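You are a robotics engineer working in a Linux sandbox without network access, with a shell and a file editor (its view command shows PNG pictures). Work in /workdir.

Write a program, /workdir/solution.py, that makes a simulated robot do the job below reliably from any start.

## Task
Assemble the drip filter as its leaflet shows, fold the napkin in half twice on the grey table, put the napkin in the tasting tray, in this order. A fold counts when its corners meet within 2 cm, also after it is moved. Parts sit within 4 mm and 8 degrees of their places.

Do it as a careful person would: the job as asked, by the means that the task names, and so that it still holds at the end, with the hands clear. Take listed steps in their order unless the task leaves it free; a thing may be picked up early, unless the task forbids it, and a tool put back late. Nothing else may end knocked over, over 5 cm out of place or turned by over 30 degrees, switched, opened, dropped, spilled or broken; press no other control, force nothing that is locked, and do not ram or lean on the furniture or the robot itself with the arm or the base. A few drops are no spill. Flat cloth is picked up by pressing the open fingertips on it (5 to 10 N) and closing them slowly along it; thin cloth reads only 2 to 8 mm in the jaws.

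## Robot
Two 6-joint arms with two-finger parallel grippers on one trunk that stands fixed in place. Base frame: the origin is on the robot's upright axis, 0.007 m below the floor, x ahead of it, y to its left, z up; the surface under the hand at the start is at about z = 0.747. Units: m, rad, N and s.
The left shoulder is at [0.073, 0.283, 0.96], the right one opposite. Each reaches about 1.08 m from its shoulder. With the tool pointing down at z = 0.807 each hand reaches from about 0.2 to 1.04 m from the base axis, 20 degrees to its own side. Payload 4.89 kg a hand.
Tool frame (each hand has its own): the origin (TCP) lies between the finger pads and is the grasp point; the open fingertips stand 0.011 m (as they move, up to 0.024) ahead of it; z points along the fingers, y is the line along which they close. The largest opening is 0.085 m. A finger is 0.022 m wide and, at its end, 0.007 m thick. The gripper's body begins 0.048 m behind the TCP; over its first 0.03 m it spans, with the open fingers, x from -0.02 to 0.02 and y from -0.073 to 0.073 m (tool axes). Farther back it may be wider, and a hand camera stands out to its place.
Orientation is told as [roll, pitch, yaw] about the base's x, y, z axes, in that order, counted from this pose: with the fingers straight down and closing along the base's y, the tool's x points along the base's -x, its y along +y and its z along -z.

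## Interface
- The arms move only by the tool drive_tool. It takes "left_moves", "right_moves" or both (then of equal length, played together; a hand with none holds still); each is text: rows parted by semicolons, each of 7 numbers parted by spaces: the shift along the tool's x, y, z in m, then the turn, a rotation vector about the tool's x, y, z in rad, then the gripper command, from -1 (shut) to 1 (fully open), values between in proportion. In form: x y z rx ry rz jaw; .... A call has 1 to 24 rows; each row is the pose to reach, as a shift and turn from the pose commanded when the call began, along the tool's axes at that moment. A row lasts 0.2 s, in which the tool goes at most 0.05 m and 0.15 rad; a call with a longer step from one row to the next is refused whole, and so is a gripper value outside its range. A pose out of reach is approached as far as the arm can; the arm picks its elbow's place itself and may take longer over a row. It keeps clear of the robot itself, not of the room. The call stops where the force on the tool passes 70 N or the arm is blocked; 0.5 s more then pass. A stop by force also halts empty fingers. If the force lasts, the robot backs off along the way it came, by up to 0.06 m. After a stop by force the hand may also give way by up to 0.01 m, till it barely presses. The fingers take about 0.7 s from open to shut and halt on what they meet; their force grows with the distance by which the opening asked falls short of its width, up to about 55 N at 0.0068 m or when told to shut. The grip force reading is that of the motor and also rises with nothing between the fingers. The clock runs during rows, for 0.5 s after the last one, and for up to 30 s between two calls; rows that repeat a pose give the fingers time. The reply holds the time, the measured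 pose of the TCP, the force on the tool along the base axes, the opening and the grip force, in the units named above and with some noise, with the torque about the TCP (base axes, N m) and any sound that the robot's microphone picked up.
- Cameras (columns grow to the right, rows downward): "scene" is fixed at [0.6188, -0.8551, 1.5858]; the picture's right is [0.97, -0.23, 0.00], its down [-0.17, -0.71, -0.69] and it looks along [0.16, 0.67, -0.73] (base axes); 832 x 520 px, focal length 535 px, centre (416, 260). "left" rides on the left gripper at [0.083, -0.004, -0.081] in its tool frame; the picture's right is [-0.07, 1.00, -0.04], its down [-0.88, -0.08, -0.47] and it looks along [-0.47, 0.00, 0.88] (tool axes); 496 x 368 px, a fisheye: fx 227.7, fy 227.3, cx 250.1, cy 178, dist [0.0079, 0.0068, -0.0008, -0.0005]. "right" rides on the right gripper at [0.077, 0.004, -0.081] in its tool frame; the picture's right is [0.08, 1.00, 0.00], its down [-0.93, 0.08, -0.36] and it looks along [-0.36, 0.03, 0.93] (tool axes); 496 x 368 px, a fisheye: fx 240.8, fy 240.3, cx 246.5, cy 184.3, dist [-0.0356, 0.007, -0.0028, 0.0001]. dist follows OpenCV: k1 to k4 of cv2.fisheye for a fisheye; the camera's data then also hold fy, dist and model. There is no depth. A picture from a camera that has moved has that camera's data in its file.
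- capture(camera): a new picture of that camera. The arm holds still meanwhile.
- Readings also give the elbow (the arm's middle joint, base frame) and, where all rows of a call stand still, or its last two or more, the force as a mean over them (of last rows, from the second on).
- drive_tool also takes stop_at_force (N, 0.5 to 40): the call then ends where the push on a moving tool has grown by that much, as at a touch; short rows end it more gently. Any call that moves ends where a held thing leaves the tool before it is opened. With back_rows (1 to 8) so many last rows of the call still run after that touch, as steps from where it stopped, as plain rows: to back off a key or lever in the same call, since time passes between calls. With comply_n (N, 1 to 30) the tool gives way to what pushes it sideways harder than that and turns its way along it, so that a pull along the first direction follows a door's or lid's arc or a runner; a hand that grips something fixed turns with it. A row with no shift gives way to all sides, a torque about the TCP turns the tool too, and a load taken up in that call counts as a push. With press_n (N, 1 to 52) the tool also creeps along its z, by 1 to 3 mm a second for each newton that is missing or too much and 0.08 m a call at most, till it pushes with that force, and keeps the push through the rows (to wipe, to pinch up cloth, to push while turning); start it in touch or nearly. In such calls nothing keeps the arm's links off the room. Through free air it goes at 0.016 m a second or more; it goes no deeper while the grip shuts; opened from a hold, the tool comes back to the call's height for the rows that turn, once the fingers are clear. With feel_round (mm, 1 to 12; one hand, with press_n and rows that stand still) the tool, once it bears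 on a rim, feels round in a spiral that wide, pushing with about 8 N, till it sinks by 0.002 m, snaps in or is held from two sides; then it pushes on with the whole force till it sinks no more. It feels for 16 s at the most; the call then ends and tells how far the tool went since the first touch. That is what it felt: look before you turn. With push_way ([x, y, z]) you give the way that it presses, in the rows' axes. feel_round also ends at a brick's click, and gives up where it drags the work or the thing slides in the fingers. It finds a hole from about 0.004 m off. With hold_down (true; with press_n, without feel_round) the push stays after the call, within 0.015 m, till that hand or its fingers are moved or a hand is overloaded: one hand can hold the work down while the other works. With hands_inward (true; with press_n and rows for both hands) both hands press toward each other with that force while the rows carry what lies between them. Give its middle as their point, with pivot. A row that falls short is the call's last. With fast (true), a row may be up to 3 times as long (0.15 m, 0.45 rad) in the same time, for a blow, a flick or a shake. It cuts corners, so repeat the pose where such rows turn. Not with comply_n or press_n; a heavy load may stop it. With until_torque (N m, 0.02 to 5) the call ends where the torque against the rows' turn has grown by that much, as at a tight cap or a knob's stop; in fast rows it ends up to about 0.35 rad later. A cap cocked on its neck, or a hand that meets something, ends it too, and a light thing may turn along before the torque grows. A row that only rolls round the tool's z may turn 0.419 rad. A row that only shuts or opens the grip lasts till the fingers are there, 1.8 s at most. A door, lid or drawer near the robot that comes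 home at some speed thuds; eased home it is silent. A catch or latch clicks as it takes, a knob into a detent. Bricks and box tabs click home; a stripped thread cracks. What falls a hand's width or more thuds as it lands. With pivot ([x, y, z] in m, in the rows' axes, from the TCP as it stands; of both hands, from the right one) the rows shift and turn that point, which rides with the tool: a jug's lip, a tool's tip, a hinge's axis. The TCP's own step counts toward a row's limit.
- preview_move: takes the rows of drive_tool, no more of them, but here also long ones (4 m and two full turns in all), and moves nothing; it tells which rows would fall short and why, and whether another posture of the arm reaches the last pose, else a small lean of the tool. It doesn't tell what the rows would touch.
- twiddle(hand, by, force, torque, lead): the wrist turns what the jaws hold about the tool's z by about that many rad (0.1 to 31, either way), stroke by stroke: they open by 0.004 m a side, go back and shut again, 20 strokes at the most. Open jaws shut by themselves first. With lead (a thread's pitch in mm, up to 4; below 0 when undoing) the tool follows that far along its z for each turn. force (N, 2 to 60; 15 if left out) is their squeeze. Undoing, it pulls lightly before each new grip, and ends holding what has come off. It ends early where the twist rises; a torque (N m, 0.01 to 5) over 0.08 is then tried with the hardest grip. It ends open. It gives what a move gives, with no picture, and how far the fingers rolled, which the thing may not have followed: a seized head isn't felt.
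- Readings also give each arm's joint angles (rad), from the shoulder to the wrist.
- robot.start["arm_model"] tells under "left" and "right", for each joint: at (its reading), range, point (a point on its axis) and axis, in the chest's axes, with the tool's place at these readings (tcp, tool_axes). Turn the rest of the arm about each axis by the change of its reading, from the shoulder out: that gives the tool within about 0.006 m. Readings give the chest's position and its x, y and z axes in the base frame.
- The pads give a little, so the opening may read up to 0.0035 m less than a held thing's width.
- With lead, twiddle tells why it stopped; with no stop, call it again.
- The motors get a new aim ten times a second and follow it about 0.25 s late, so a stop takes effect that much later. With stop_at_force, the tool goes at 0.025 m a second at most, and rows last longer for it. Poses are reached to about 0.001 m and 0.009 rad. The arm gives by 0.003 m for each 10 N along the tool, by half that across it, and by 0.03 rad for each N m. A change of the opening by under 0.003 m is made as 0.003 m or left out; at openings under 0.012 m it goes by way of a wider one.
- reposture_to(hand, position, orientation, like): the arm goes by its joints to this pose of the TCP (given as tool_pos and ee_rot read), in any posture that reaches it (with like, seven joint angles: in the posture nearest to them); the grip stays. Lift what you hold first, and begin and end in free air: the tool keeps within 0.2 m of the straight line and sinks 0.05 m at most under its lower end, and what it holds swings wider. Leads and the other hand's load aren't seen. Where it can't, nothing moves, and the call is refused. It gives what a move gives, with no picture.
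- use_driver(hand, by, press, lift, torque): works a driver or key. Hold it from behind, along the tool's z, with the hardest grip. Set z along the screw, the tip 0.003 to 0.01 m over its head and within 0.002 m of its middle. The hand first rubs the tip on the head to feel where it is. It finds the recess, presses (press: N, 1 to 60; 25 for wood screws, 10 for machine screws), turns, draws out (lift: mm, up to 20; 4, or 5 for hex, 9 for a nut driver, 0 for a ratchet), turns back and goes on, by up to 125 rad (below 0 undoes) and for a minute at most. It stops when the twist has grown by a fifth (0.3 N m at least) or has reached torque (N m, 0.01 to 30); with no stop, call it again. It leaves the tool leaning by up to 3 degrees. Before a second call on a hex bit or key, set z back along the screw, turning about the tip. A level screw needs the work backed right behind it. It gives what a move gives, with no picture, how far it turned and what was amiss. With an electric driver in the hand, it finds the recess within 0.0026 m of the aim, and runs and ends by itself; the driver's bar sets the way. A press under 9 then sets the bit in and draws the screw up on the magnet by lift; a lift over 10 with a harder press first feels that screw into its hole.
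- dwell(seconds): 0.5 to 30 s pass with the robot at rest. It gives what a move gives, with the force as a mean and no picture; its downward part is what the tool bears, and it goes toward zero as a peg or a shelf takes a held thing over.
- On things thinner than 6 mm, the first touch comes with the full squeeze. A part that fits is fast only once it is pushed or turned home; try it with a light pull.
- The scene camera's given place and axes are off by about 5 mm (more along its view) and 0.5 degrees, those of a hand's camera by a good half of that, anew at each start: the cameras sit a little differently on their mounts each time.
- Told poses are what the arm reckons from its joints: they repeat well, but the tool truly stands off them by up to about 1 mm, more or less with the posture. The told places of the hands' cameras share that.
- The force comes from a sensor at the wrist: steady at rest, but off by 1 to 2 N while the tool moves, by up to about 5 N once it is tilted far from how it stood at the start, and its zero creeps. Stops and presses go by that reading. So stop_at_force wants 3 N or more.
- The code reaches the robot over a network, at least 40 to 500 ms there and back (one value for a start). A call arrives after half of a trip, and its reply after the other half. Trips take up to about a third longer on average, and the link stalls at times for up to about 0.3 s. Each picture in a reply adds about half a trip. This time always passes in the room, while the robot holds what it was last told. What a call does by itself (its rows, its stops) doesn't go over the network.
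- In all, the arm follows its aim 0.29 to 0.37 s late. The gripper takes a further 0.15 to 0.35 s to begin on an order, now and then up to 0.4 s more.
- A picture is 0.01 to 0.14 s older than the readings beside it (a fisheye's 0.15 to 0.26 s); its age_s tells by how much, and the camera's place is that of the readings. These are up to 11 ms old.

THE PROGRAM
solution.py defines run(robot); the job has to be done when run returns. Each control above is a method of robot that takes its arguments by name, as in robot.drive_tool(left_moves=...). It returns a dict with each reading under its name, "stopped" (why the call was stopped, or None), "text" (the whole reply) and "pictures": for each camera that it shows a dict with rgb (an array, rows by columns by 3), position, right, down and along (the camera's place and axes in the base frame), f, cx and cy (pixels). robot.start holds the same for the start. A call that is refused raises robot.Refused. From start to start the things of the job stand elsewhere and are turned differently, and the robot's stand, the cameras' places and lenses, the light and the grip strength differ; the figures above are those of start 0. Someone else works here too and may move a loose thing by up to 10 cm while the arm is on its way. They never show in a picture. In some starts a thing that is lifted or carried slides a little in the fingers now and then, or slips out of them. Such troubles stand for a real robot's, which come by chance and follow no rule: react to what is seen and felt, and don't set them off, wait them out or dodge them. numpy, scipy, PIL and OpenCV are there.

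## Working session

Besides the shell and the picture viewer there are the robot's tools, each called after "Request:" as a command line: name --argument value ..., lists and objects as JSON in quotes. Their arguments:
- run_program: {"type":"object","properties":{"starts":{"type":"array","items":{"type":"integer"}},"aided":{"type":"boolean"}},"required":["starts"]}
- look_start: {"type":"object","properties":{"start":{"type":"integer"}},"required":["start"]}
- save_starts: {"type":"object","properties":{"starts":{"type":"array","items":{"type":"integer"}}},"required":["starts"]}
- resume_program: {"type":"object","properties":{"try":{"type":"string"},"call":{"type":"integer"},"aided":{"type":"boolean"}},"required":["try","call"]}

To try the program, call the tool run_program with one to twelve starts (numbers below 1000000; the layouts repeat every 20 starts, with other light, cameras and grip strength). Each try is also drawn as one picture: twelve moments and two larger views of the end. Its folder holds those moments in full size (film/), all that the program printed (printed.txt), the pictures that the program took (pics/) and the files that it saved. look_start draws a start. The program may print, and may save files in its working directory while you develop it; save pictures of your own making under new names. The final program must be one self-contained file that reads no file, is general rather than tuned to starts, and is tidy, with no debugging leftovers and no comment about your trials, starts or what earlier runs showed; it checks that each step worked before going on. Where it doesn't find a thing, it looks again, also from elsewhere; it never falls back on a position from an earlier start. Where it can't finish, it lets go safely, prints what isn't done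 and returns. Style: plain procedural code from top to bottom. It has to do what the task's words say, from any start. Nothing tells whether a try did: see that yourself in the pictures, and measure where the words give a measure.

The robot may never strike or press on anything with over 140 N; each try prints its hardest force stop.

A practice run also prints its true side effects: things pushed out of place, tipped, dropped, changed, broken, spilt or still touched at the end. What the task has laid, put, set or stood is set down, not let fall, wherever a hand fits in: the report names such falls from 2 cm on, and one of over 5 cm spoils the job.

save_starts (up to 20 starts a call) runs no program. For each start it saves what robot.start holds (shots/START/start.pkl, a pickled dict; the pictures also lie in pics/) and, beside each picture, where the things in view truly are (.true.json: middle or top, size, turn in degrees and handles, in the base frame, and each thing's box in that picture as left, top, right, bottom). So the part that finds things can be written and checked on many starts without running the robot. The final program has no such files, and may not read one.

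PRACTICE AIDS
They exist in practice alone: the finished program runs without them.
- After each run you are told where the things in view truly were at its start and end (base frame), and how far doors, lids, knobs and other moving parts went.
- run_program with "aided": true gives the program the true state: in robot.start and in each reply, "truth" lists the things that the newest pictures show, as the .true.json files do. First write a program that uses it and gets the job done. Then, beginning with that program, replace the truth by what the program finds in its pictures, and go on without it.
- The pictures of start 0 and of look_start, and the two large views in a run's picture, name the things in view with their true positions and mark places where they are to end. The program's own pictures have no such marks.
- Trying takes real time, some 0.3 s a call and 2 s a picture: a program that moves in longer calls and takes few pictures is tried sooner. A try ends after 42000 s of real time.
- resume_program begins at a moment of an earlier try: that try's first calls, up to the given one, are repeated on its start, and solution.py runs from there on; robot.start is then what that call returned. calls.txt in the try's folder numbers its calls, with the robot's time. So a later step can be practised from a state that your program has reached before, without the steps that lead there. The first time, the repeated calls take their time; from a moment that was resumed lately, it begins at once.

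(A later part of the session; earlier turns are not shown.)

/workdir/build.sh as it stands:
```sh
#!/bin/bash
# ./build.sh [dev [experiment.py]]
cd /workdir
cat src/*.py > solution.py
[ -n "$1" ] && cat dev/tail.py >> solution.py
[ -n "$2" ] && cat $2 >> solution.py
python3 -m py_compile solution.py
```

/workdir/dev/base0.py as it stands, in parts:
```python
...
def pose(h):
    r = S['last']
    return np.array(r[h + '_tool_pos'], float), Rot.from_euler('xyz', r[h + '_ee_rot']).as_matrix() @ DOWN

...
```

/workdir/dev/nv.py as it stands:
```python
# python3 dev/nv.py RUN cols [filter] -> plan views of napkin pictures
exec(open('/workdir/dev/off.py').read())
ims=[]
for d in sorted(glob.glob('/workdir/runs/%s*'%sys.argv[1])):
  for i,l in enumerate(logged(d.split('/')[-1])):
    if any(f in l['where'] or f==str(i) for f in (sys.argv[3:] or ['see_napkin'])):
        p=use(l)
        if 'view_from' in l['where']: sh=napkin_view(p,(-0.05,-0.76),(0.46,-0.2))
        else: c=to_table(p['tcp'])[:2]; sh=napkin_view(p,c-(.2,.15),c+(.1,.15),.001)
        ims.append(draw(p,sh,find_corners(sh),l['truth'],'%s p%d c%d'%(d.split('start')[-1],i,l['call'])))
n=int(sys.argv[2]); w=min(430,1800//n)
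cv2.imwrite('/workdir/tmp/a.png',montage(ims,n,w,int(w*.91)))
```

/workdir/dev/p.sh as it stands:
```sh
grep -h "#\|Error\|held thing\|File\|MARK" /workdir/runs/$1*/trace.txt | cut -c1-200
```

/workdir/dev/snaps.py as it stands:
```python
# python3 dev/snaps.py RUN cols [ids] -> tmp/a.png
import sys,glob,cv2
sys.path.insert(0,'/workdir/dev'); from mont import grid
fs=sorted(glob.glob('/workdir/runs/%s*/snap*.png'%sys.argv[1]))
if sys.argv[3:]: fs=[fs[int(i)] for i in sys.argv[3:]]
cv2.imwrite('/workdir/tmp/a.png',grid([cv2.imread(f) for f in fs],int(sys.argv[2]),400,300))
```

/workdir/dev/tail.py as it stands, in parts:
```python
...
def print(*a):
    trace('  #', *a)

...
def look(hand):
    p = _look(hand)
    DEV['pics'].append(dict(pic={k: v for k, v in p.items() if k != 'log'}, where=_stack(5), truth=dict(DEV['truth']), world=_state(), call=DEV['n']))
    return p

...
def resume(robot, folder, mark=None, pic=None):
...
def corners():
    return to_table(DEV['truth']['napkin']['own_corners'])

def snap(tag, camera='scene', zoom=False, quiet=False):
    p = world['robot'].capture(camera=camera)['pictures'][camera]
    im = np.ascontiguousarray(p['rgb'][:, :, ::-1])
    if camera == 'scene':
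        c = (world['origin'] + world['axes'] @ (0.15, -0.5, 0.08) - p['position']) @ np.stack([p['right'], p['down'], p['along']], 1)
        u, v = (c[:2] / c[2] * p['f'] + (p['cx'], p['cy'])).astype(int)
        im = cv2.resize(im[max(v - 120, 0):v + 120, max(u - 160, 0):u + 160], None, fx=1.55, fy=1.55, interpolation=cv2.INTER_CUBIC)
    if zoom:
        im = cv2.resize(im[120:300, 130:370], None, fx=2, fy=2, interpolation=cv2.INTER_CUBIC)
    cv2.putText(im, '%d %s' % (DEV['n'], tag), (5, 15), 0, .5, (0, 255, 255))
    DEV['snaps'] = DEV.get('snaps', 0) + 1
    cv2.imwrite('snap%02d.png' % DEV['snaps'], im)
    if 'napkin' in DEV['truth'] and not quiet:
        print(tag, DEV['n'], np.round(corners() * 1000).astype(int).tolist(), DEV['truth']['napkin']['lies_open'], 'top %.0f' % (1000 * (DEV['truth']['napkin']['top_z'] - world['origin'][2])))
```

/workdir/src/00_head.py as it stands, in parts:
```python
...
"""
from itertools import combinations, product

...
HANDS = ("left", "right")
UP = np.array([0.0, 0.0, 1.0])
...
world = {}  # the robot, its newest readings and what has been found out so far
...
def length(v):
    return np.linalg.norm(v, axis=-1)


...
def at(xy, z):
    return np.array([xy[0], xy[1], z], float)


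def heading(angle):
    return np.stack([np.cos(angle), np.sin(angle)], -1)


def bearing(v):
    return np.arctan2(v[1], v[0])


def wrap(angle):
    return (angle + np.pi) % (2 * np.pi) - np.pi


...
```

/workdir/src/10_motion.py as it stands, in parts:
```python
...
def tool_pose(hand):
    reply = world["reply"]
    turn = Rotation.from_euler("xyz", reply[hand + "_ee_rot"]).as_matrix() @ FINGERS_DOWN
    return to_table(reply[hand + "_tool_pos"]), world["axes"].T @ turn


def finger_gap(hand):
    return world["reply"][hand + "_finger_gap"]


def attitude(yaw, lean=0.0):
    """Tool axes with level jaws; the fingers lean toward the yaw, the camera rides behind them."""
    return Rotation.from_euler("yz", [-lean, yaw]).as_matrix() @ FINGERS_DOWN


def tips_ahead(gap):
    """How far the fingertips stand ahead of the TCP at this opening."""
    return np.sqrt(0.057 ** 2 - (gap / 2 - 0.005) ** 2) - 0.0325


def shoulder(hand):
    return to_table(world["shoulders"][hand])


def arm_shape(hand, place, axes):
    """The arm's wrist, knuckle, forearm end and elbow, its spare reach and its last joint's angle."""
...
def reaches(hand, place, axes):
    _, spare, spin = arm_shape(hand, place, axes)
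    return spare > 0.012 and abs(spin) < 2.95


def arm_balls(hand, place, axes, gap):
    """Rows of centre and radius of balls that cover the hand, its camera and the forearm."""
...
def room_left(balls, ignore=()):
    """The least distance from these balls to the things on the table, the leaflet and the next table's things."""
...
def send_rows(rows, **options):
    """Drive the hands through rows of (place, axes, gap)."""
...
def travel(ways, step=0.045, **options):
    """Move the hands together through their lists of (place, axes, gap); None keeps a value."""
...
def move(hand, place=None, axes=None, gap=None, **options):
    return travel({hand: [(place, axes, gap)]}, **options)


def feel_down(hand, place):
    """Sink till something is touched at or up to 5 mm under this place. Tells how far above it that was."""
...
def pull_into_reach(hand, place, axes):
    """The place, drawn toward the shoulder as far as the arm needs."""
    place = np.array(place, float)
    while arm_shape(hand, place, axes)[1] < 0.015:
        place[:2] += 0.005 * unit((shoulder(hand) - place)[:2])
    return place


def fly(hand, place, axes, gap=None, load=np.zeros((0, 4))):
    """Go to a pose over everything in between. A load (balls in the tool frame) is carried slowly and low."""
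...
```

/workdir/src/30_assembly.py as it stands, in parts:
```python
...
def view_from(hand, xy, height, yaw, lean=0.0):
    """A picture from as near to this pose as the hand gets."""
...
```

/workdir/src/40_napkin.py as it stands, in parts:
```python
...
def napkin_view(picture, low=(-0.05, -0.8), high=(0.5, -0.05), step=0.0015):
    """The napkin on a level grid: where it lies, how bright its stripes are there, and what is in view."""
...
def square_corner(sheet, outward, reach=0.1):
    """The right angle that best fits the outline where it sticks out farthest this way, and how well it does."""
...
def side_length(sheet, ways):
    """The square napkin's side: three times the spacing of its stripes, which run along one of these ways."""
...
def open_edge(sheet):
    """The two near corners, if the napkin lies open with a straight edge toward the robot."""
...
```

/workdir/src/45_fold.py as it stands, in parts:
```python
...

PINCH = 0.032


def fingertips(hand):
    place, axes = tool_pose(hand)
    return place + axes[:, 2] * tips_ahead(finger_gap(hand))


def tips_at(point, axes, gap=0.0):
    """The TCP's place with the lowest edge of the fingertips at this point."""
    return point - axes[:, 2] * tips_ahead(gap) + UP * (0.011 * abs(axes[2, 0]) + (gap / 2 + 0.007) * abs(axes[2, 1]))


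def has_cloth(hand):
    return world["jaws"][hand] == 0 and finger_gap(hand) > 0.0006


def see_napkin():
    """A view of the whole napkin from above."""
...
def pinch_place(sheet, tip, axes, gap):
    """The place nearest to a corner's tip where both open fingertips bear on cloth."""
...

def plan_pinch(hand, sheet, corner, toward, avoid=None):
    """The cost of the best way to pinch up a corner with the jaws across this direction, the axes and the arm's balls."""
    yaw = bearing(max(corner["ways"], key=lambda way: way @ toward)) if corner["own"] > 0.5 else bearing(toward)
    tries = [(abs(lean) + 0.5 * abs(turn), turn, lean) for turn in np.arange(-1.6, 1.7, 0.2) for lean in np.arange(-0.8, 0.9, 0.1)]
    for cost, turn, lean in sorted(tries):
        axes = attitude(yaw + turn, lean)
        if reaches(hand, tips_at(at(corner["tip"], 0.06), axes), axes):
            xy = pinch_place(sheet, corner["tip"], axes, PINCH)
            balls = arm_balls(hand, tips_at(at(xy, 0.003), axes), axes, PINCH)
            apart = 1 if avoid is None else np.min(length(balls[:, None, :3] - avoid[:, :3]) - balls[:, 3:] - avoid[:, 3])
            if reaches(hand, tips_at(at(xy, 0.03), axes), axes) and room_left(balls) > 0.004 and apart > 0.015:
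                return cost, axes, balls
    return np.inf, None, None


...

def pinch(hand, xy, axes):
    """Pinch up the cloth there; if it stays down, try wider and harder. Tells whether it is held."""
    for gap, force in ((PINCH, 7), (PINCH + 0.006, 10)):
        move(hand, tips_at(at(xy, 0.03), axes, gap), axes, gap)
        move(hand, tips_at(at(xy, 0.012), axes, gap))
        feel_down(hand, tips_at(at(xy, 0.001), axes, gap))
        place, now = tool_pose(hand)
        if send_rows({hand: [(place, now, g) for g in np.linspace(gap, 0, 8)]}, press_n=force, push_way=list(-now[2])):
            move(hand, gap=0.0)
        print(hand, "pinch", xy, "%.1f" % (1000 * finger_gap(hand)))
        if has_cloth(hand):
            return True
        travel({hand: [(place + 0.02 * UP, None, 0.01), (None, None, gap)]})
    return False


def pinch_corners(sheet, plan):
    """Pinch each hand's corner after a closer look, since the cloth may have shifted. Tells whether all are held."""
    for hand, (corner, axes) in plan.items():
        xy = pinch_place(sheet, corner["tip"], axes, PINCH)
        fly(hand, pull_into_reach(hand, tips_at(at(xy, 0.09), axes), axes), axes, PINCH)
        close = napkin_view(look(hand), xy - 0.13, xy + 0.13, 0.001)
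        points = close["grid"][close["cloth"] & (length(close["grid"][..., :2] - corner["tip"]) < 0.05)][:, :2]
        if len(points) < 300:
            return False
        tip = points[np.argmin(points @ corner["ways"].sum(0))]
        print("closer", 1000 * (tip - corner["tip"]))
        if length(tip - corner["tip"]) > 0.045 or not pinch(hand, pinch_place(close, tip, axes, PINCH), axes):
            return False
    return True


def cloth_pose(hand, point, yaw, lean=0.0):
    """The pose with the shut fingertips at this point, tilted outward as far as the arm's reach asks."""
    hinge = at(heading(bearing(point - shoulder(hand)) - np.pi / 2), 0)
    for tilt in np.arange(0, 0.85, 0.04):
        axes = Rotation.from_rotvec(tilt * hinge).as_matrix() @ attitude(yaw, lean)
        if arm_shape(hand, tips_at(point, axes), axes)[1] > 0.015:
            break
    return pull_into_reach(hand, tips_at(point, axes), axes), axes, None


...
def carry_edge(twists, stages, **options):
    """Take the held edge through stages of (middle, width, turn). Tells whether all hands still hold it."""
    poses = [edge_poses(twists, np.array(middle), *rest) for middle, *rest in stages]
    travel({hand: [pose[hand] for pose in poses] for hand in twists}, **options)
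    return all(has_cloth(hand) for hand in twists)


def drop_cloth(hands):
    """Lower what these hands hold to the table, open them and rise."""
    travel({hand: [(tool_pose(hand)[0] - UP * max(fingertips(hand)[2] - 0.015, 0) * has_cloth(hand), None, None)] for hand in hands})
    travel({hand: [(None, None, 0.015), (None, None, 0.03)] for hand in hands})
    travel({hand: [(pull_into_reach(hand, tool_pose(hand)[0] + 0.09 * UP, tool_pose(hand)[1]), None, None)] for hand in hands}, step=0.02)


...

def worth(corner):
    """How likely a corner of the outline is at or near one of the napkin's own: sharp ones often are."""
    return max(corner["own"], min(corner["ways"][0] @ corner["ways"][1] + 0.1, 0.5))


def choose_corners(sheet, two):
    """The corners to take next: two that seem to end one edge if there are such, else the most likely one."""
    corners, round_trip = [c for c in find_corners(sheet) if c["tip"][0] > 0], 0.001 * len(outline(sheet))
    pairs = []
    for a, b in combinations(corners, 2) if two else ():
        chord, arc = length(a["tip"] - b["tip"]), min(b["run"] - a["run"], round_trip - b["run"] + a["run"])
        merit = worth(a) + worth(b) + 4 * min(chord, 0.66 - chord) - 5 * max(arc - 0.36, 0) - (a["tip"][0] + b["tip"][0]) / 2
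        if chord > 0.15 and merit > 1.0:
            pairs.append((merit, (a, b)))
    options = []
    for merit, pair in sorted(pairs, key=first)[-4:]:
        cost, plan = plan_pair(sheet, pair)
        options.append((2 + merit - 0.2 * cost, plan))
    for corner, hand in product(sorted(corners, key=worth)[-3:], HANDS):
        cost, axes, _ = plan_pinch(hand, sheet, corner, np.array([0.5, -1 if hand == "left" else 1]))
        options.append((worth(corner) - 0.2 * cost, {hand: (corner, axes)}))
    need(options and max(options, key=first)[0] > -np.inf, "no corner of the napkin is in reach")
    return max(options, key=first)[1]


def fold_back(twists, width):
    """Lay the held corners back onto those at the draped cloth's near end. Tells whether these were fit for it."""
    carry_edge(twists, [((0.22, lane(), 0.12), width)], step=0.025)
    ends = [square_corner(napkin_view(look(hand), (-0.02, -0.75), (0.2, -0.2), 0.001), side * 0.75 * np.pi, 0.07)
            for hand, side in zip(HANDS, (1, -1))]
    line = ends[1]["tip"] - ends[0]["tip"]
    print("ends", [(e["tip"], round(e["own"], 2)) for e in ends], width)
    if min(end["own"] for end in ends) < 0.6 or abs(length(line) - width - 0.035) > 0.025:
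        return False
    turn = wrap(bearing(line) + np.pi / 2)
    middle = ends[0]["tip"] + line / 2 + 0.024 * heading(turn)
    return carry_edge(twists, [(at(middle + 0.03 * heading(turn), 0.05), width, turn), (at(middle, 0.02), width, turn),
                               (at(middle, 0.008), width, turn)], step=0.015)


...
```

```bash
cd /workdir; bash dev/p.sh 022; python3 dev/nv.py 022 4 see_napkin fold_back
```

```text
MARK fold_once0 315 [[78, -672, 10], [62, -358, 2], [276, -334, 4], [270, -653, 2]]
MARK see_napkin0 315 [[78, -672, 10], [62, -358, 2], [276, -334, 4], [270, -653, 2]]
  # edge 0.326 side 0.324 True 0.9754901960784313 0.9705882352941176
  # area 0.086 [('right', array([ 0.0801, -0.6789]), np.float64(0.97)), ('left', array([ 0.0633, -0.3534]), np.float64(0.98))]
  # closer [ 0.5 12. ]
  # right pinch [ 0.1066 -0.6559] 1.5
  # closer [ 1.  -6.5]
  # left pinch [ 0.0888 -0.3699] 1.1
  # stretch 0.286 -> 0.313
  # drape [ 0.29   -0.4883  0.0744]
MARK fold_back0 339 [[277, -656, 64], [283, -324, 56], [38, -336, 0], [46, -659, 0]]
  # ends [(array([ 0.0314, -0.3376]), np.float64(1.0)), (array([ 0.0441, -0.6555]), np.float64(0.92))] 0.3027261783059736
MARK drop_cloth0 343 [[53, -663, 2], [70, -334, 2], [33, -334, 0], [41, -660, 0]]
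MARK see_napkin1 346 [[34, -654, 1], [74, -337, 2], [33, -334, 1], [43, -661, 0]]
  # end 352 [[34, -654, 1], [74, -337, 2], [33, -334, 1], [43, -661, 0]] 0.46 top 30
MARK end 352 [[34, -654, 1], [74, -337, 2], [33, -334, 1], [43, -661, 0]]
```

View /workdir/tmp/a.png

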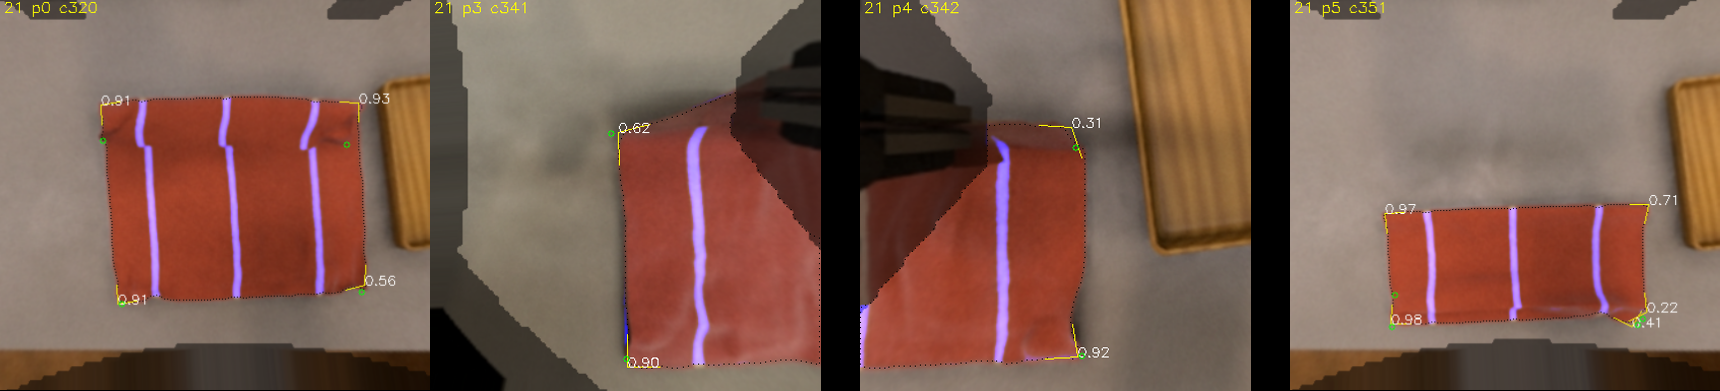

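```bash
cd /workdir && cat > dev/e8.py <<'E'

def rel(tag, hand='left'):
    snap(tag, hand, True, True)
    c = corners()
    print(tag, [np.round(1000 * (c[k] - fingertips(h))) for h, k in (('left', 1), ('right', 0))], 'ends', np.round(1000 * c[2:, :2]).tolist(), [finger_gap(h) for h in HANDS])

def experiment(robot):
    resume(robot, '022_start21', mark='fold_back0')
    tw = dict(left=0.0, right=0.0); w = 0.3027; y = -0.4965; x = 0.062
    def go(*st, step=0.015):
        carry_edge(tw, [((x + dx, y, z), w, 0.04) for dx, z in st], step=step)
    go((0.16, 0.12)); rel('apex')
    go((0.03, 0.06)); rel('in')
    go((0.0, 0.04)); rel('over')
    go((0.0, 0.008)); rel('down')
    go((0.0, 0.04), (-0.025, 0.035), (-0.025, 0.015)); rel('past')
    go((0.0, 0.006)); rel('back')
    travel({hand: [(None, None, 0.015), (None, None, 0.03)] for hand in HANDS}); rel('open')
    drop_cloth(HANDS); rel('up')
    print(1000 * corners())
E
./build.sh dev dev/e8.py
```

```text
(no output)
```

Request:
resume_program --try "022_start21" --call 339 --aided true

```text
start 21: the program ran to its end; ended at 822 s after 19 calls; force stops 0; side effects: none; picture: runs/023_start21/film.png
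truly, at the start (base frame, m): coaster middle [0.883, -0.217, 0.745], turned 8.0 degrees; tasting glass middle [0.803, 0.074, 0.78], turned 91.0 degrees; filter plate middle [0.649, -0.033, 0.747], turned 79.0 degrees; filter cup middle [0.793, -0.008, 0.765], turned 93.0 degrees; filter press middle [1.009, -0.011, 0.759], turned 173.0 degrees; filter lid middle [0.739, -0.179, 0.753], turned 1.0 degrees; napkin middle [0.768, -0.386, 0.752], its own corners [[0.743, -0.342, 0.738], [0.806, -0.292, 0.746], [0.874, -0.362, 0.738], [0.673, -0.476, 0.738]], 33% lying open; grey table top [0.897, -0.352, 0.738], turned -99.0 degrees; tasting tray top [0.75, -0.667, 0.742], turned -92.0 degrees; tasting tray middle [0.75, -0.667, 0.751], turned -92.0 degrees; tower lid middle [0.715, 0.188, 0.752], turned -91.0 degrees
truly, at the end (base frame, m): coaster middle [0.867, 0.071, 0.745], turned -10.0 degrees; tasting glass middle [0.868, 0.071, 0.786], turned 103.0 degrees; filter plate middle [0.868, 0.071, 0.831], turned 95.0 degrees; filter cup middle [0.868, 0.07, 0.857], turned 69.0 degrees; filter lid middle [0.868, 0.069, 0.892], turned 20.0 degrees; napkin middle [0.657, -0.337, 0.741], its own corners [[0.55, -0.492, 0.742], [0.582, -0.166, 0.74], [0.623, -0.167, 0.738], [0.587, -0.492, 0.738]], 54% lying open; grey table top [0.897, -0.352, 0.738], turned -99.0 degrees; tasting tray top [0.75, -0.667, 0.742], turned -92.0 degrees; tasting tray middle [0.75, -0.667, 0.751], turned -92.0 degrees; coffee cylinder middle [0.924, 0.145, 0.767], turned -127.0 degrees
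```

```bash
cd /workdir; bash dev/p.sh 023; python3 dev/snaps.py 023 4
```

```text
  # apex [array([ -9.,  14., -25.]), array([-13., -16., -10.])] ends [[43.0, -336.0], [44.0, -659.0]] [0.0011, 0.0015]
  # in [array([-10.,  12., -27.]), array([-12., -17., -10.])] ends [[40.0, -337.0], [44.0, -659.0]] [0.0011, 0.0015]
  # over [array([ -7.,  11., -28.]), array([-12., -17., -11.])] ends [[39.0, -337.0], [44.0, -659.0]] [0.0011, 0.0015]
  # down [array([-18.,  15.,  -9.]), array([-15., -16.,  -6.])] ends [[39.0, -333.0], [40.0, -662.0]] [0.0011, 0.0015]
  # past [array([-17.,   6., -13.]), array([-11., -17., -13.])] ends [[37.0, -334.0], [38.0, -661.0]] [0.0011, 0.0015]
  # back [array([-21.,  15.,  -8.]), array([-15., -17.,  -6.])] ends [[56.0, -329.0], [63.0, -661.0]] [0.0011, 0.0015]
  # open [array([-36.,  10.,  -9.]), array([-30., -16.,  -7.])] ends [[49.0, -332.0], [63.0, -660.0]] [0.0304, 0.0297]
MARK drop_cloth0 354 [[38, -664, 0], [21, -335, 1], [49, -332, 0], [63, -660, 0]]
  # up [array([-49.,   8., -94.]), array([-42., -17., -93.])] ends [[48.0, -332.0], [62.0, -659.0]] [0.0299, 0.0297]
  # [[  25.8614 -664.6926    4.3803]
MARK end 358 [[26, -665, 4], [7, -338, 2], [48, -332, 0], [62, -659, 0]]
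```

View /workdir/tmp/a.png

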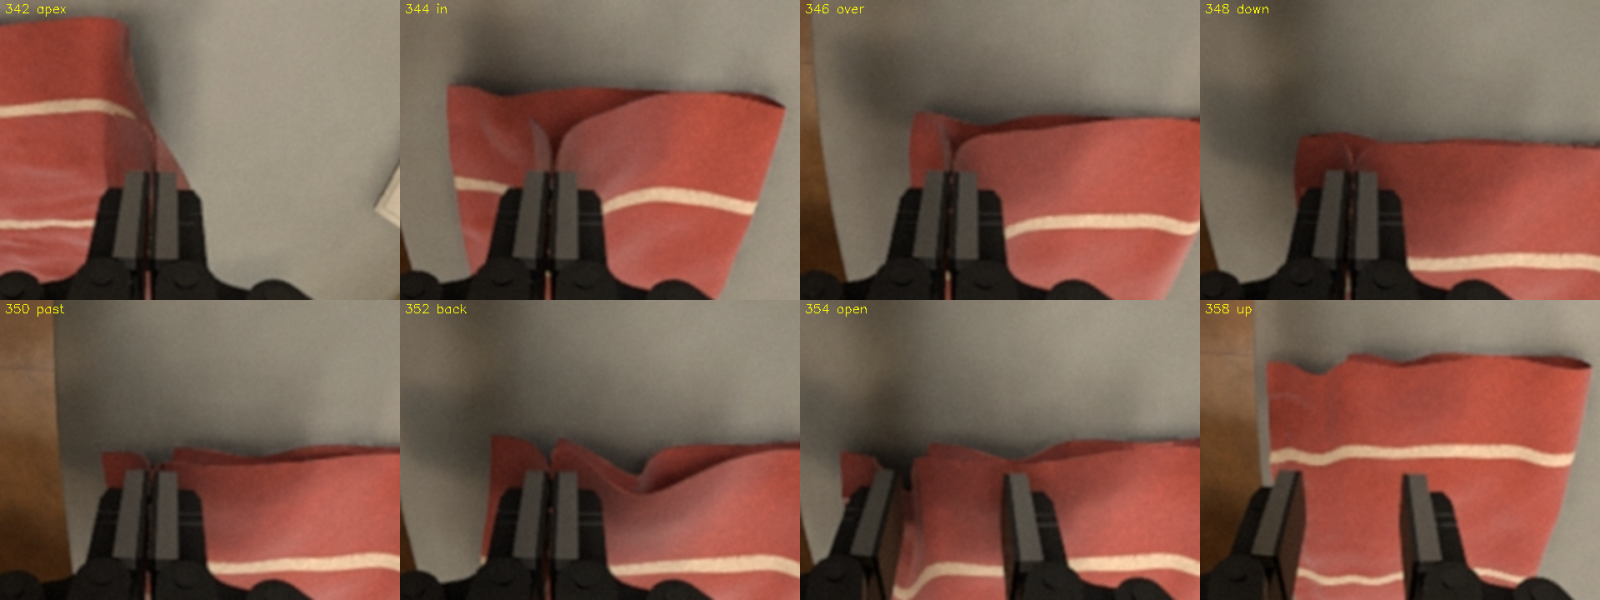

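```bash
cd /workdir
python3 - <<'E'
s=open('src/45_fold.py').read()
a=s.index('def plan_pinch'); b=s.index('def pinch(')
s=s[:a]+'''def pinch_options(hand, sheet, corner, toward, strict=1.0):
    """The best ways to pinch up a corner with the jaws about across this direction: cost, axes and the arm's balls."""
    yaw = bearing(max(corner["ways"], key=lambda way: way @ toward)) if corner["own"] > 0.5 else bearing(toward)
    options = []
    for turn in np.arange(-1.6, 1.7, 0.2):
        xy = pinch_place(sheet, corner["tip"], attitude(yaw + turn), PINCH)
        for lean in np.arange(-0.8, 0.9, 0.1):
            axes = attitude(yaw + turn, lean)
            if all(reaches(hand, tips_at(at(xy, z), axes), axes) for z in (0, 0.07)):
                balls = arm_balls(hand, tips_at(at(xy, 0.003), axes), axes, PINCH)
                if room_left(balls) > 0.004:
                    options.append((lean ** 2 + 0.3 * abs(lean) + 0.5 * strict * abs(turn), axes, balls))
    return sorted(options, key=first)[:25]


def plan_pair(sheet, left, right, strict=1.0):
    """The cost of pinching up these corners with the left and right hand, and each hand's corner and axes."""
    line = right["tip"] - left["tip"]
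    best = (np.inf, None)
    for (left_cost, left_axes, a), (right_cost, right_axes, b) in product(
            pinch_options("left", sheet, left, line, strict), pinch_options("right", sheet, right, -line, strict)):
        if np.min(length(a[:, None, :3] - b[:, :3]) - a[:, 3:] - b[:, 3]) > 0.015:
            best = min(best, (left_cost + right_cost, dict(right=(right, right_axes), left=(left, left_axes))), key=first)
    return best


'''+s[b:]
a=s.index('def cloth_pose'); b=s.index('def worth')
s=s[:a]+'''def turned(axes, angle):
    return Rotation.from_euler("z", angle).as_matrix() @ axes


def cloth_pose(hand, point, upright):
    """The pose with the shut fingertips at this point, tilted outward as far as the arm's reach asks."""
    hinge = at(heading(bearing(point - shoulder(hand)) - np.pi / 2), 0)
    for tilt in np.arange(0, 0.85, 0.04):
        axes = Rotation.from_rotvec(tilt * hinge).as_matrix() @ upright
        if arm_shape(hand, tips_at(point, axes), axes)[1] > 0.015:
            break
    return pull_into_reach(hand, tips_at(point, axes), axes), axes, None


def edge_poses(hold, middle, width, turn=0.0):
    """Poses of the hands that hold an edge of this width, turned by so much from along the table's front."""
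    half = at(heading(turn + np.pi / 2), 0) * width / 2
    return {hand: cloth_pose(hand, middle + (half if hand == "left" else -half), turned(axes, turn)) for hand, axes in hold.items()}


def carry_edge(hold, stages, **options):
    """Take the held edge through stages of (middle, width, turn). Tells whether all hands still hold it."""
    poses = [edge_poses(hold, *stage) for stage in stages]
    if all(map(has_cloth, hold)):
        travel({hand: [pose[hand] for pose in poses] for hand in hold}, **options)
    return all(map(has_cloth, hold))


def drop_cloth(hands):
    """Lower what these hands hold to the table, open them and rise."""
    travel({hand: [(tool_pose(hand)[0] - UP * max(fingertips(hand)[2] - 0.015, 0) * has_cloth(hand), None, None)] for hand in hands})
    travel({hand: [(None, None, 0.015), (None, None, 0.03)] for hand in hands})
    travel({hand: [(pull_into_reach(hand, tool_pose(hand)[0] + 0.09 * UP, tool_pose(hand)[1]), None, None)] for hand in hands}, step=0.02)


def lift_edge(plan, neatly):
    """Lift the held corners over the table's front and draw them taut. Tells the hands' axes and their distance."""
    tips = np.array([fingertips(hand) for hand in HANDS if hand in plan])
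    middle, width = tips.mean(0), length(tips[0] - tips[-1])
    turn = wrap(bearing(tips[-1] - tips[0]) + np.pi / 2) if width else 0.0
    hold = {hand: turned(axes, -turn) for hand, (_, axes) in plan.items()}
    for hand in () if neatly else hold:
        inward = -np.pi / 2 if hand == "left" else np.pi / 2
        twist = np.clip(wrap(bearing(hold[hand][:, 1]) - np.pi / 2 - inward), -1.2, 1.2)
        hold[hand] = turned(attitude(0, 0.3 * (0 < width < 0.22)), inward) @ turned(np.eye(3), -twist)
    goal = np.array([0.03, LANE, 0.33])
    carry_edge(hold, [(at(middle, 0.06), width, turn)] + [
        (at(middle, 0.2) * (1 - share) + share * goal, width, turn * (1 - share)) for share in np.linspace(0, 1, 4)], step=0.035)
    if width and not neatly and carry_edge(hold, [(goal, width - 0.012)]):
        carry_edge(hold, [(goal, 0.4)], stop_at_force=3, step=0.012)
        print("stretch %.3f -> %.3f" % (width, length(fingertips("left") - fingertips("right"))))
        width = length(fingertips("left") - fingertips("right")) - 0.015
    return hold, width


def drape(hold, width, hanging):
    """Draw the hanging cloth over the table's front edge, which smooths it, till its lower end lies on the top."""
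    far = next((x for x in np.arange(min(hanging, 0.36), 0.15, -0.01) if all(
        pose[1][:, 2] @ hold[hand][:, 2] > 0.85 and room_left(arm_balls(hand, *pose[:2], 0.03)) > 0.01
        for z in (0.03, 0.15) for hand, pose in edge_poses(hold, (x, LANE, z), width).items())), 0.15)
    end = np.array([far, LANE, min(0.03 + (hanging - far) / 0.45, 0.25)])
    print("drape", end)
    carry_edge(hold, [((-0.05, LANE, 0.33), width), ((-0.05, LANE, 0.12), width), ((0.04, LANE, 0.05), width)])
    return carry_edge(hold, [((far - 0.04, LANE, 0.03), width), (end, width)], step=0.028)


'''+s[b:]
s=s.replace("PINCH = 0.032\n","PINCH = 0.032\nLANE = -0.42\n")
s=s.replace('''    for merit, pair in sorted(pairs, key=first)[-4:]:
        cost, plan = plan_pair(sheet, pair)
        options.append((2 + merit - 0.2 * cost, plan))
    for corner, hand in product(sorted(corners, key=worth)[-3:], HANDS):
        cost, axes, _ = plan_pinch(hand, sheet, corner, np.array([0.5, -1 if hand == "left" else 1]))
        options.append((worth(corner) - 0.2 * cost, {hand: (corner, axes)}))
''','''    for merit, pair in sorted(pairs, key=first)[-5:]:
        cost, plan = plan_pair(sheet, *pair)
        options.append((2 + merit - 0.2 * cost, plan))
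    for corner, hand in product(sorted(corners, key=worth)[-3:], HANDS):
        for cost, axes, _ in pinch_options(hand, sheet, corner, np.array([0.5, -1 if hand == "left" else 1]))[:1]:
            options.append((worth(corner) - 0.2 * cost, {hand: (corner, axes)}))
''')
s=s.replace('''    for a, b in combinations(corners, 2) if two else ():
        chord, arc = length(a["tip"] - b["tip"]), min(b["run"] - a["run"], round_trip - b["run"] + a["run"])
''','''    for a, b in permutations(corners, 2) if two else ():
        chord, arc = length(a["tip"] - b["tip"]), round_trip / 2 - abs(abs(b["run"] - a["run"]) - round_trip / 2)
''').replace('''        if chord > 0.15 and merit > 1.0:''','''        if chord > 0.15 and merit > 1.0 and (b["tip"] - a["tip"])[1] < 0.4 * chord:''')
a=s.index('def fold_back')
s=s[:a]+'''def fold_back(hold, width):
    """Lay the held corners back onto those at the draped cloth's near end. Tells whether these were fit for it."""
    carry_edge(hold, [((0.22, LANE, 0.12), width)], step=0.025)
    ends = [square_corner(napkin_view(look(hand), (-0.02, -0.75), (0.2, -0.15), 0.001), side * 0.75 * np.pi, 0.07)
            for hand, side in zip(HANDS, (1, -1))]
    line = ends[1]["tip"] - ends[0]["tip"]
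    print("ends", [(e["tip"], round(e["own"], 2)) for e in ends], width)
    if min(end["own"] for end in ends) < 0.6 or abs(length(line) - width - 0.03) > 0.025:
        return False
    turn = wrap(bearing(line) + np.pi / 2)
    middle = ends[0]["tip"] + line / 2 + 0.04 * heading(turn)
    return carry_edge(hold, [(at(middle + 0.04 * heading(turn), 0.075), width, turn), (at(middle, 0.045), width, turn),
                             (at(middle, 0.04), width, turn), (at(middle, 0.005), width, turn)], step=0.012)


def fold_once():
    """Open the napkin out by its corners, time and again, till an edge hangs straight; then fold it in half."""
    for _ in range(6):
        sheet = see_napkin()
        edge = open_edge(sheet)
        whole = edge and length(edge[0]["tip"] - edge[1]["tip"]) > side_length(sheet, edge[0]["ways"]) - 0.02
        plan = plan_pair(sheet, *edge, 6)[1] if whole else choose_corners(sheet, not edge)
        print("area %.3f" % (sheet["cloth"].sum() * sheet["step"] ** 2), [(h, c["tip"], round(c["own"], 2)) for h, (c, _) in plan.items()])
        folded = False
        if pinch_corners(sheet, plan):
            hold, width = lift_edge(plan, whole)
            folded = drape(hold, width, np.hypot(0.31, max(0.28 - width, 0))) and whole and fold_back(hold, width)
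        drop_cloth([hand for hand in plan if world["jaws"][hand] < 0.05])
        if folded:
            return see_napkin()


def fold_twice(sheet):
    plan = plan_pair(sheet, square_corner(sheet, 0.25 * np.pi), square_corner(sheet, 0.75 * np.pi), 6)[1]
    print([(h, c["tip"], round(c["own"], 2), a[:, 2]) for h, (c, a) in plan.items()])
    if pinch_corners(sheet, plan):
        snap('pinched')
        hold, width = lift_edge(plan, True)
        snap('lifted')
        drape(hold, width, 0.31) and fold_back(hold, width)
        snap('down', 'left')
    drop_cloth([hand for hand in plan if world["jaws"][hand] < 0.05])
    return see_napkin()


'''
open('src/45_fold.py','w').write(s)
s=open('src/00_head.py').read().replace('combinations, product','permutations, product')
open('src/00_head.py','w').write(s)
E
cat > dev/e8.py <<'E'

def experiment(robot):
    resume(robot, '022_start21', mark='fold_back0')
    hold = dict(left=attitude(-np.pi / 2), right=attitude(np.pi / 2)); w = 0.295
    carry_edge(hold, [((0.03, LANE, 0.33), w)])
    drape(hold, w, 0.31); fold_back(hold, w); drop_cloth(HANDS)
    fold_twice(see_napkin())
    snap('end')
E
./build.sh dev dev/e8.py
```

```text
(no output)
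```

Request:
resume_program --try "022_start21" --call 339 --aided true

```text
start 21: the program ran to its end; ended at 933 s after 58 calls; force stops 0; side effects: none; picture: runs/024_start21/film.png
truly, at the start (base frame, m): coaster middle [0.883, -0.217, 0.745], turned 8.0 degrees; tasting glass middle [0.803, 0.074, 0.78], turned 91.0 degrees; filter plate middle [0.649, -0.033, 0.747], turned 79.0 degrees; filter cup middle [0.793, -0.008, 0.765], turned 93.0 degrees; filter press middle [1.009, -0.011, 0.759], turned 173.0 degrees; filter lid middle [0.739, -0.179, 0.753], turned 1.0 degrees; napkin middle [0.768, -0.386, 0.752], its own corners [[0.743, -0.342, 0.738], [0.806, -0.292, 0.746], [0.874, -0.362, 0.738], [0.673, -0.476, 0.738]], 33% lying open; grey table top [0.897, -0.352, 0.738], turned -99.0 degrees; tasting tray top [0.75, -0.667, 0.742], turned -92.0 degrees; tasting tray middle [0.75, -0.667, 0.751], turned -92.0 degrees; tower lid middle [0.715, 0.188, 0.752], turned -91.0 degrees
truly, at the end (base frame, m): coaster middle [0.867, 0.071, 0.745], turned -10.0 degrees; tasting glass middle [0.868, 0.071, 0.786], turned 103.0 degrees; filter plate middle [0.868, 0.071, 0.831], turned 95.0 degrees; filter cup middle [0.868, 0.07, 0.857], turned 69.0 degrees; filter lid middle [0.868, 0.069, 0.892], turned 20.0 degrees; napkin middle [0.713, -0.259, 0.744], its own corners [[0.62, -0.321, 0.741], [0.632, -0.304, 0.746], [0.636, -0.321, 0.747], [0.615, -0.31, 0.745]], 26% lying open; grey table top [0.897, -0.352, 0.738], turned -99.0 degrees; tasting tray top [0.75, -0.667, 0.742], turned -92.0 degrees; water vessel middle [0.734, 0.363, 0.778], turned -95.0 degrees; drip filter leaflet middle [1.156, -0.239, 0.877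], turned -101.0 degrees
```

```bash
cd /workdir; bash dev/p.sh 024; python3 dev/snaps.py 024 4; cp tmp/a.png tmp/b.png; python3 dev/nv.py 024 4; cat > dev/stack.py <<'E'
import cv2,numpy as np
a,b=cv2.imread('/workdir/tmp/a.png'),cv2.imread('/workdir/tmp/b.png'); w=max(a.shape[1],b.shape[1])
cv2.imwrite('/workdir/tmp/a.png',np.vstack([np.pad(i,((0,0),(0,w-i.shape[1]),(0,0))) for i in (b,a)]))
E
python3 dev/stack.py
```

```text
  # drape [ 0.31 -0.42  0.03]
MARK fold_back0 343 [[296, -583, 19], [299, -257, 14], [37, -264, 0], [46, -592, 0]]
  # ends [(array([ 0.0309, -0.2656]), np.float64(1.0)), (array([ 0.0439, -0.5884]), np.float64(0.96))] 0.295
MARK drop_cloth0 347 [[69, -588, 3], [54, -262, 3], [30, -262, 0], [43, -592, 0]]
MARK see_napkin0 350 [[50, -584, 9], [41, -266, 4], [29, -263, 0], [43, -591, 0]]
MARK fold_twice0 355 [[50, -584, 9], [41, -266, 4], [29, -263, 0], [43, -591, 0]]
  # [('right', array([ 0.0304, -0.2632]), np.float64(1.0), array([ 0.3887,  0.0231, -0.9211])), ('left', array([ 0.1888, -0.2527]), np.float64(1.0), array([ 0.,  0., -1.]))]
  # closer [-2.5 -1. ]
  # right pinch [ 0.0419 -0.2862] 0.0
  # right pinch [ 0.0419 -0.2862] 1.5
  # closer [-15.5  18. ]
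  # left pinch [ 0.1633 -0.2597] 0.0
  # left pinch [ 0.1633 -0.2597] 1.5
  # pinched 379 [[51, -552, 12], [39, -272, 1], [22, -287, 0], [42, -558, 0]] 0.46 top 24
  # lifted 382 [[30, -511, 58], [16, -481, 328], [27, -504, 329], [23, -520, 47]] 0.09 top 350
  # drape [ 0.28   -0.42    0.0967]
MARK fold_back1 384 [[70, -483, 2], [266, -481, 95], [278, -504, 96], [65, -473, 12]]
  # ends [(array([ 0.0709, -0.3232]), np.float64(1.0)), (array([ 0.0649, -0.4818]), np.float64(0.99))] 0.1252007888038509
  # down 389 [[68, -484, 0], [93, -464, 5], [102, -487, 4], [61, -474, 4]] 0.25 top 28
MARK drop_cloth1 389 [[68, -484, 0], [93, -464, 5], [102, -487, 4], [61, -474, 4]]
MARK see_napkin1 392 [[69, -485, 3], [78, -466, 8], [84, -482, 9], [62, -475, 7]]
  # end 397 [[69, -485, 3], [78, -466, 8], [84, -482, 9], [62, -475, 7]] 0.26 top 24
MARK end 397 [[69, -485, 3], [78, -466, 8], [84, -482, 9], [62, -475, 7]]
```

View /workdir/tmp/a.png

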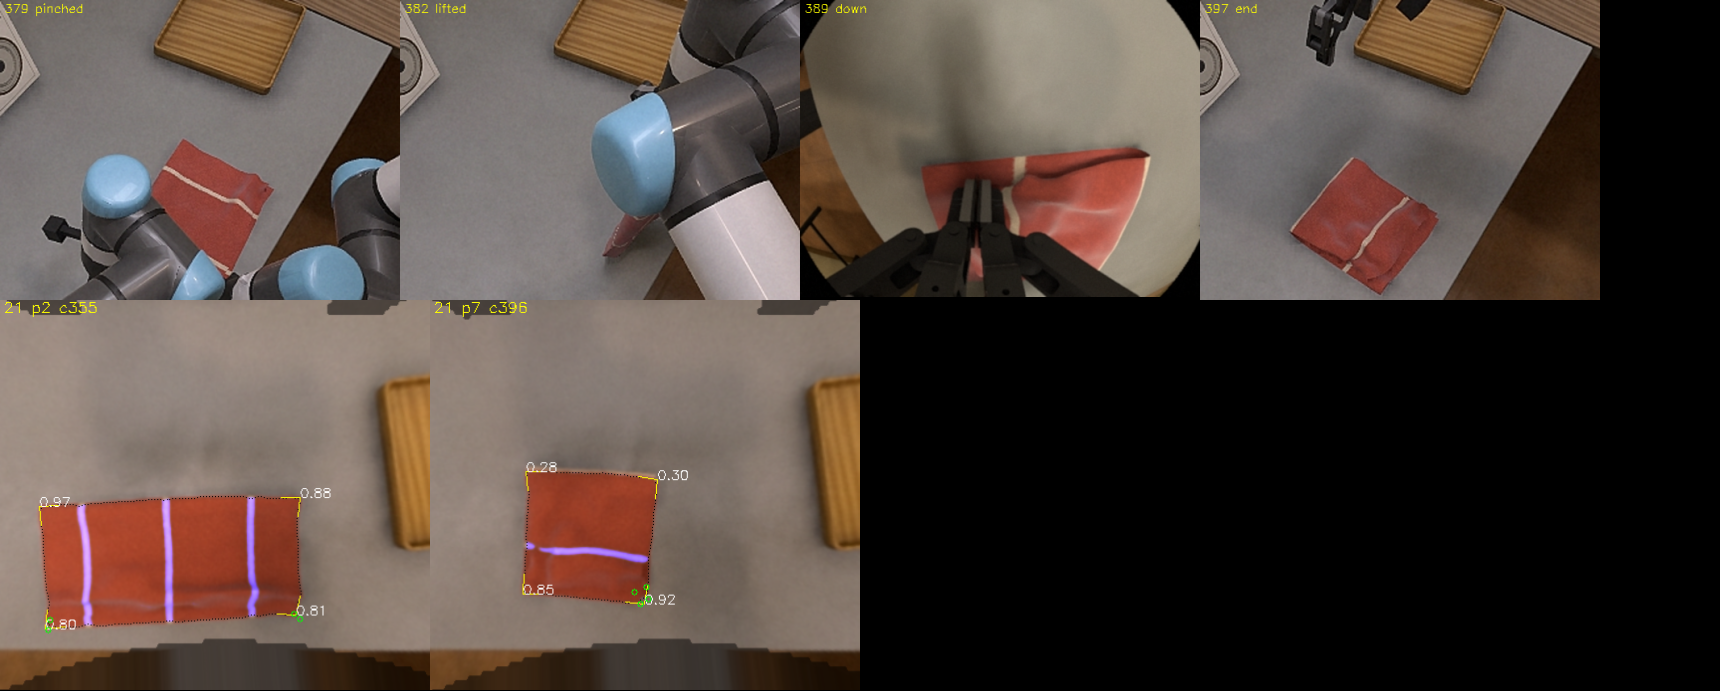

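```bash
cd /workdir && python3 - <<'E'
s=open('src/45_fold.py').read()
s=s.replace("PINCH = 0.032\n","PINCH = {1: 0.032, 2: 0.042, 4: 0.055}  # how wide the fingers start, by the number of layers\n")
s=s.replace('''        xy = pinch_place(sheet, corner["tip"], attitude(yaw + turn), PINCH)''','''        xy = pinch_place(sheet, corner["tip"], attitude(yaw + turn), PINCH[2])''')
s=s.replace("tips_at(at(xy, 0.003), axes), axes, PINCH)","tips_at(at(xy, 0.003), axes), axes, PINCH[2])")
s=s.replace("def pinch(hand, xy, axes):","def pinch(hand, xy, axes, gap):")
s=s.replace("for gap, force in ((PINCH, 7), (PINCH + 0.006, 10)):","for gap, force in ((gap, 8), (gap + 0.006, 10)):")
a=s.index('def pinch_corners'); b=s.index('def turned')
s=s[:a]+s[a:b].replace("(sheet, plan):","(sheet, plan, gap):").replace("PINCH","gap").replace("axes, gap), axes):","axes, gap), axes, gap):")+s[b:]
s=s.replace('''def lift_edge(''','''def smooth_out(hand, outward, gap):
    """Let a pinch go on the table: the inner finger pins the cloth while the outer one strokes the ridge flat."""
    place, axes = tool_pose(hand)
    feel_down(hand, place - UP * fingertips(hand)[2])
    place, axes = tool_pose(hand)
    rows = [(place + at(outward * g / 2, 0) + axes[:, 2] * (tips_ahead(0) - tips_ahead(g)), axes, g) for g in np.linspace(0.004, gap, 9)]
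    send_rows({hand: rows}, press_n=2, push_way=list(-axes[2]))
    move(hand, tool_pose(hand)[0] + 0.03 * UP, step=0.01)


def lift_edge(''')
s=s.replace("def fold_back(hold, width):","def fold_back(hold, width, gap):")
s=s.replace('''    middle = ends[0]["tip"] + line / 2 + 0.04 * heading(turn)
    return carry_edge(hold, [(at(middle + 0.04 * heading(turn), 0.075), width, turn), (at(middle, 0.045), width, turn),
                             (at(middle, 0.04), width, turn), (at(middle, 0.005), width, turn)], step=0.012)
''','''    middle = ends[0]["tip"] + line / 2 + (gap + 0.006) * heading(turn)
    if not carry_edge(hold, [(at(middle + 0.04 * heading(turn), 0.075), width, turn), (at(middle, 0.045), width, turn),
                             (at(middle, 0.04), width, turn), (at(middle, 0.01), width, turn)], step=0.012):
        return False
    snap('down', 'right', True)
    for hand in HANDS:
        print(fingertips(hand))
        smooth_out(hand, -heading(turn), gap + 0.008)
    snap('ironed', 'right', True)
    return True
''')
s=s.replace('''        if pinch_corners(sheet, plan):
            hold''','''        if pinch_corners(sheet, plan, PINCH[1]):
            hold''').replace("and whole and fold_back(hold, width)","and whole and fold_back(hold, width, PINCH[1])")
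a=s.index('def fold_twice')
s=s[:a]+'''def fold_twice(sheet):
    plan = plan_pair(sheet, square_corner(sheet, 0.25 * np.pi), square_corner(sheet, 0.75 * np.pi), 6)[1]
    if pinch_corners(sheet, plan, PINCH[2]):
        hold, width = lift_edge(plan, True)
        drape(hold, width, 0.29) and fold_back(hold, width, PINCH[2])
    drop_cloth(list(plan))
    return see_napkin()


def put_in_tray(sheet):
    near, far = (square_corner(sheet, angle * np.pi)["tip"] for angle in (-0.75, -0.25))
    axes = attitude(bearing(far - near))
    gap = PINCH[4]
    xy = (near + far) / 2 + axes[:2, 1] * (gap / 2 + 0.012)
    fly("right", tips_at(at(xy, 0.06), axes), axes, gap)
    pinch("right", xy, axes, gap)
    snap('pinched', 'right', True)
    move("right", tool_pose("right")[0] + 0.05 * UP, step=0.015)
    snap('up', 'right', True)
    move("right", tool_pose("right")[0] + 0.14 * UP, step=0.02)
    snap('high'); snap('high', 'right', True)
    middle, yaw, size = world["tray"]
    axes = attitude(yaw)
    for aside, z in ((0.085, 0.19), (0.085, 0.125), (0.0, 0.07), (-0.025, 0.045), (-0.025, 0.015)):
        move("right", *cloth_pose("right", at(middle + axes[:2, 1] * aside, z), axes), step=0.02)
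        if z < 0.1: snap('lay')
    smooth_out("right", -axes[:2, 1], gap + 0.005)
    view_from("right", (0.22, -0.8), 0.27, 0.0)
    snap('end', 'right')


'''
open('src/45_fold.py','w').write(s)
s=open('dev/tail.py').read()
s=s.replace("(0.15, -0.5, 0.08)","(0.15, -0.62, 0.05)")
open('dev/tail.py','w').write(s)
E
cat > dev/e8.py <<'E'

def experiment(robot):
    resume(robot, '022_start21', mark='fold_back0')
    hold = dict(left=attitude(-np.pi / 2), right=attitude(np.pi / 2)); w = 0.295
    carry_edge(hold, [((0.03, LANE, 0.33), w)])
    drape(hold, w, 0.31); fold_back(hold, w, 0.032); drop_cloth(HANDS)
    put_in_tray(fold_twice(see_napkin()))
E
./build.sh dev dev/e8.py
```

```text
(no output)
```

Request:
resume_program --try "022_start21" --call 339 --aided true

```text
start 21: the program ran to its end; ended at 966 s after 89 calls; force stops 0; side effects: none; picture: runs/025_start21/film.png
truly, at the start (base frame, m): coaster middle [0.883, -0.217, 0.745], turned 8.0 degrees; tasting glass middle [0.803, 0.074, 0.78], turned 91.0 degrees; filter plate middle [0.649, -0.033, 0.747], turned 79.0 degrees; filter cup middle [0.793, -0.008, 0.765], turned 93.0 degrees; filter press middle [1.009, -0.011, 0.759], turned 173.0 degrees; filter lid middle [0.739, -0.179, 0.753], turned 1.0 degrees; napkin middle [0.768, -0.386, 0.752], its own corners [[0.743, -0.342, 0.738], [0.806, -0.292, 0.746], [0.874, -0.362, 0.738], [0.673, -0.476, 0.738]], 33% lying open; grey table top [0.897, -0.352, 0.738], turned -99.0 degrees; tasting tray top [0.75, -0.667, 0.742], turned -92.0 degrees; tasting tray middle [0.75, -0.667, 0.751], turned -92.0 degrees; tower lid middle [0.715, 0.188, 0.752], turned -91.0 degrees
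truly, at the end (base frame, m): coaster middle [0.867, 0.071, 0.745], turned -10.0 degrees; tasting glass middle [0.868, 0.071, 0.786], turned 103.0 degrees; filter plate middle [0.868, 0.071, 0.831], turned 95.0 degrees; filter cup middle [0.868, 0.07, 0.857], turned 69.0 degrees; filter lid middle [0.868, 0.069, 0.892], turned 20.0 degrees; napkin middle [0.775, -0.637, 0.756], its own corners [[0.721, -0.569, 0.76], [0.682, -0.764, 0.743], [0.719, -0.756, 0.744], [0.72, -0.539, 0.746]], 33% lying open; grey table top [0.897, -0.352, 0.738], turned -99.0 degrees; tasting tray top [0.75, -0.667, 0.743], turned -92.0 degrees; tasting tray middle [0.75, -0.667, 0.751], turned -92.0 degrees
```

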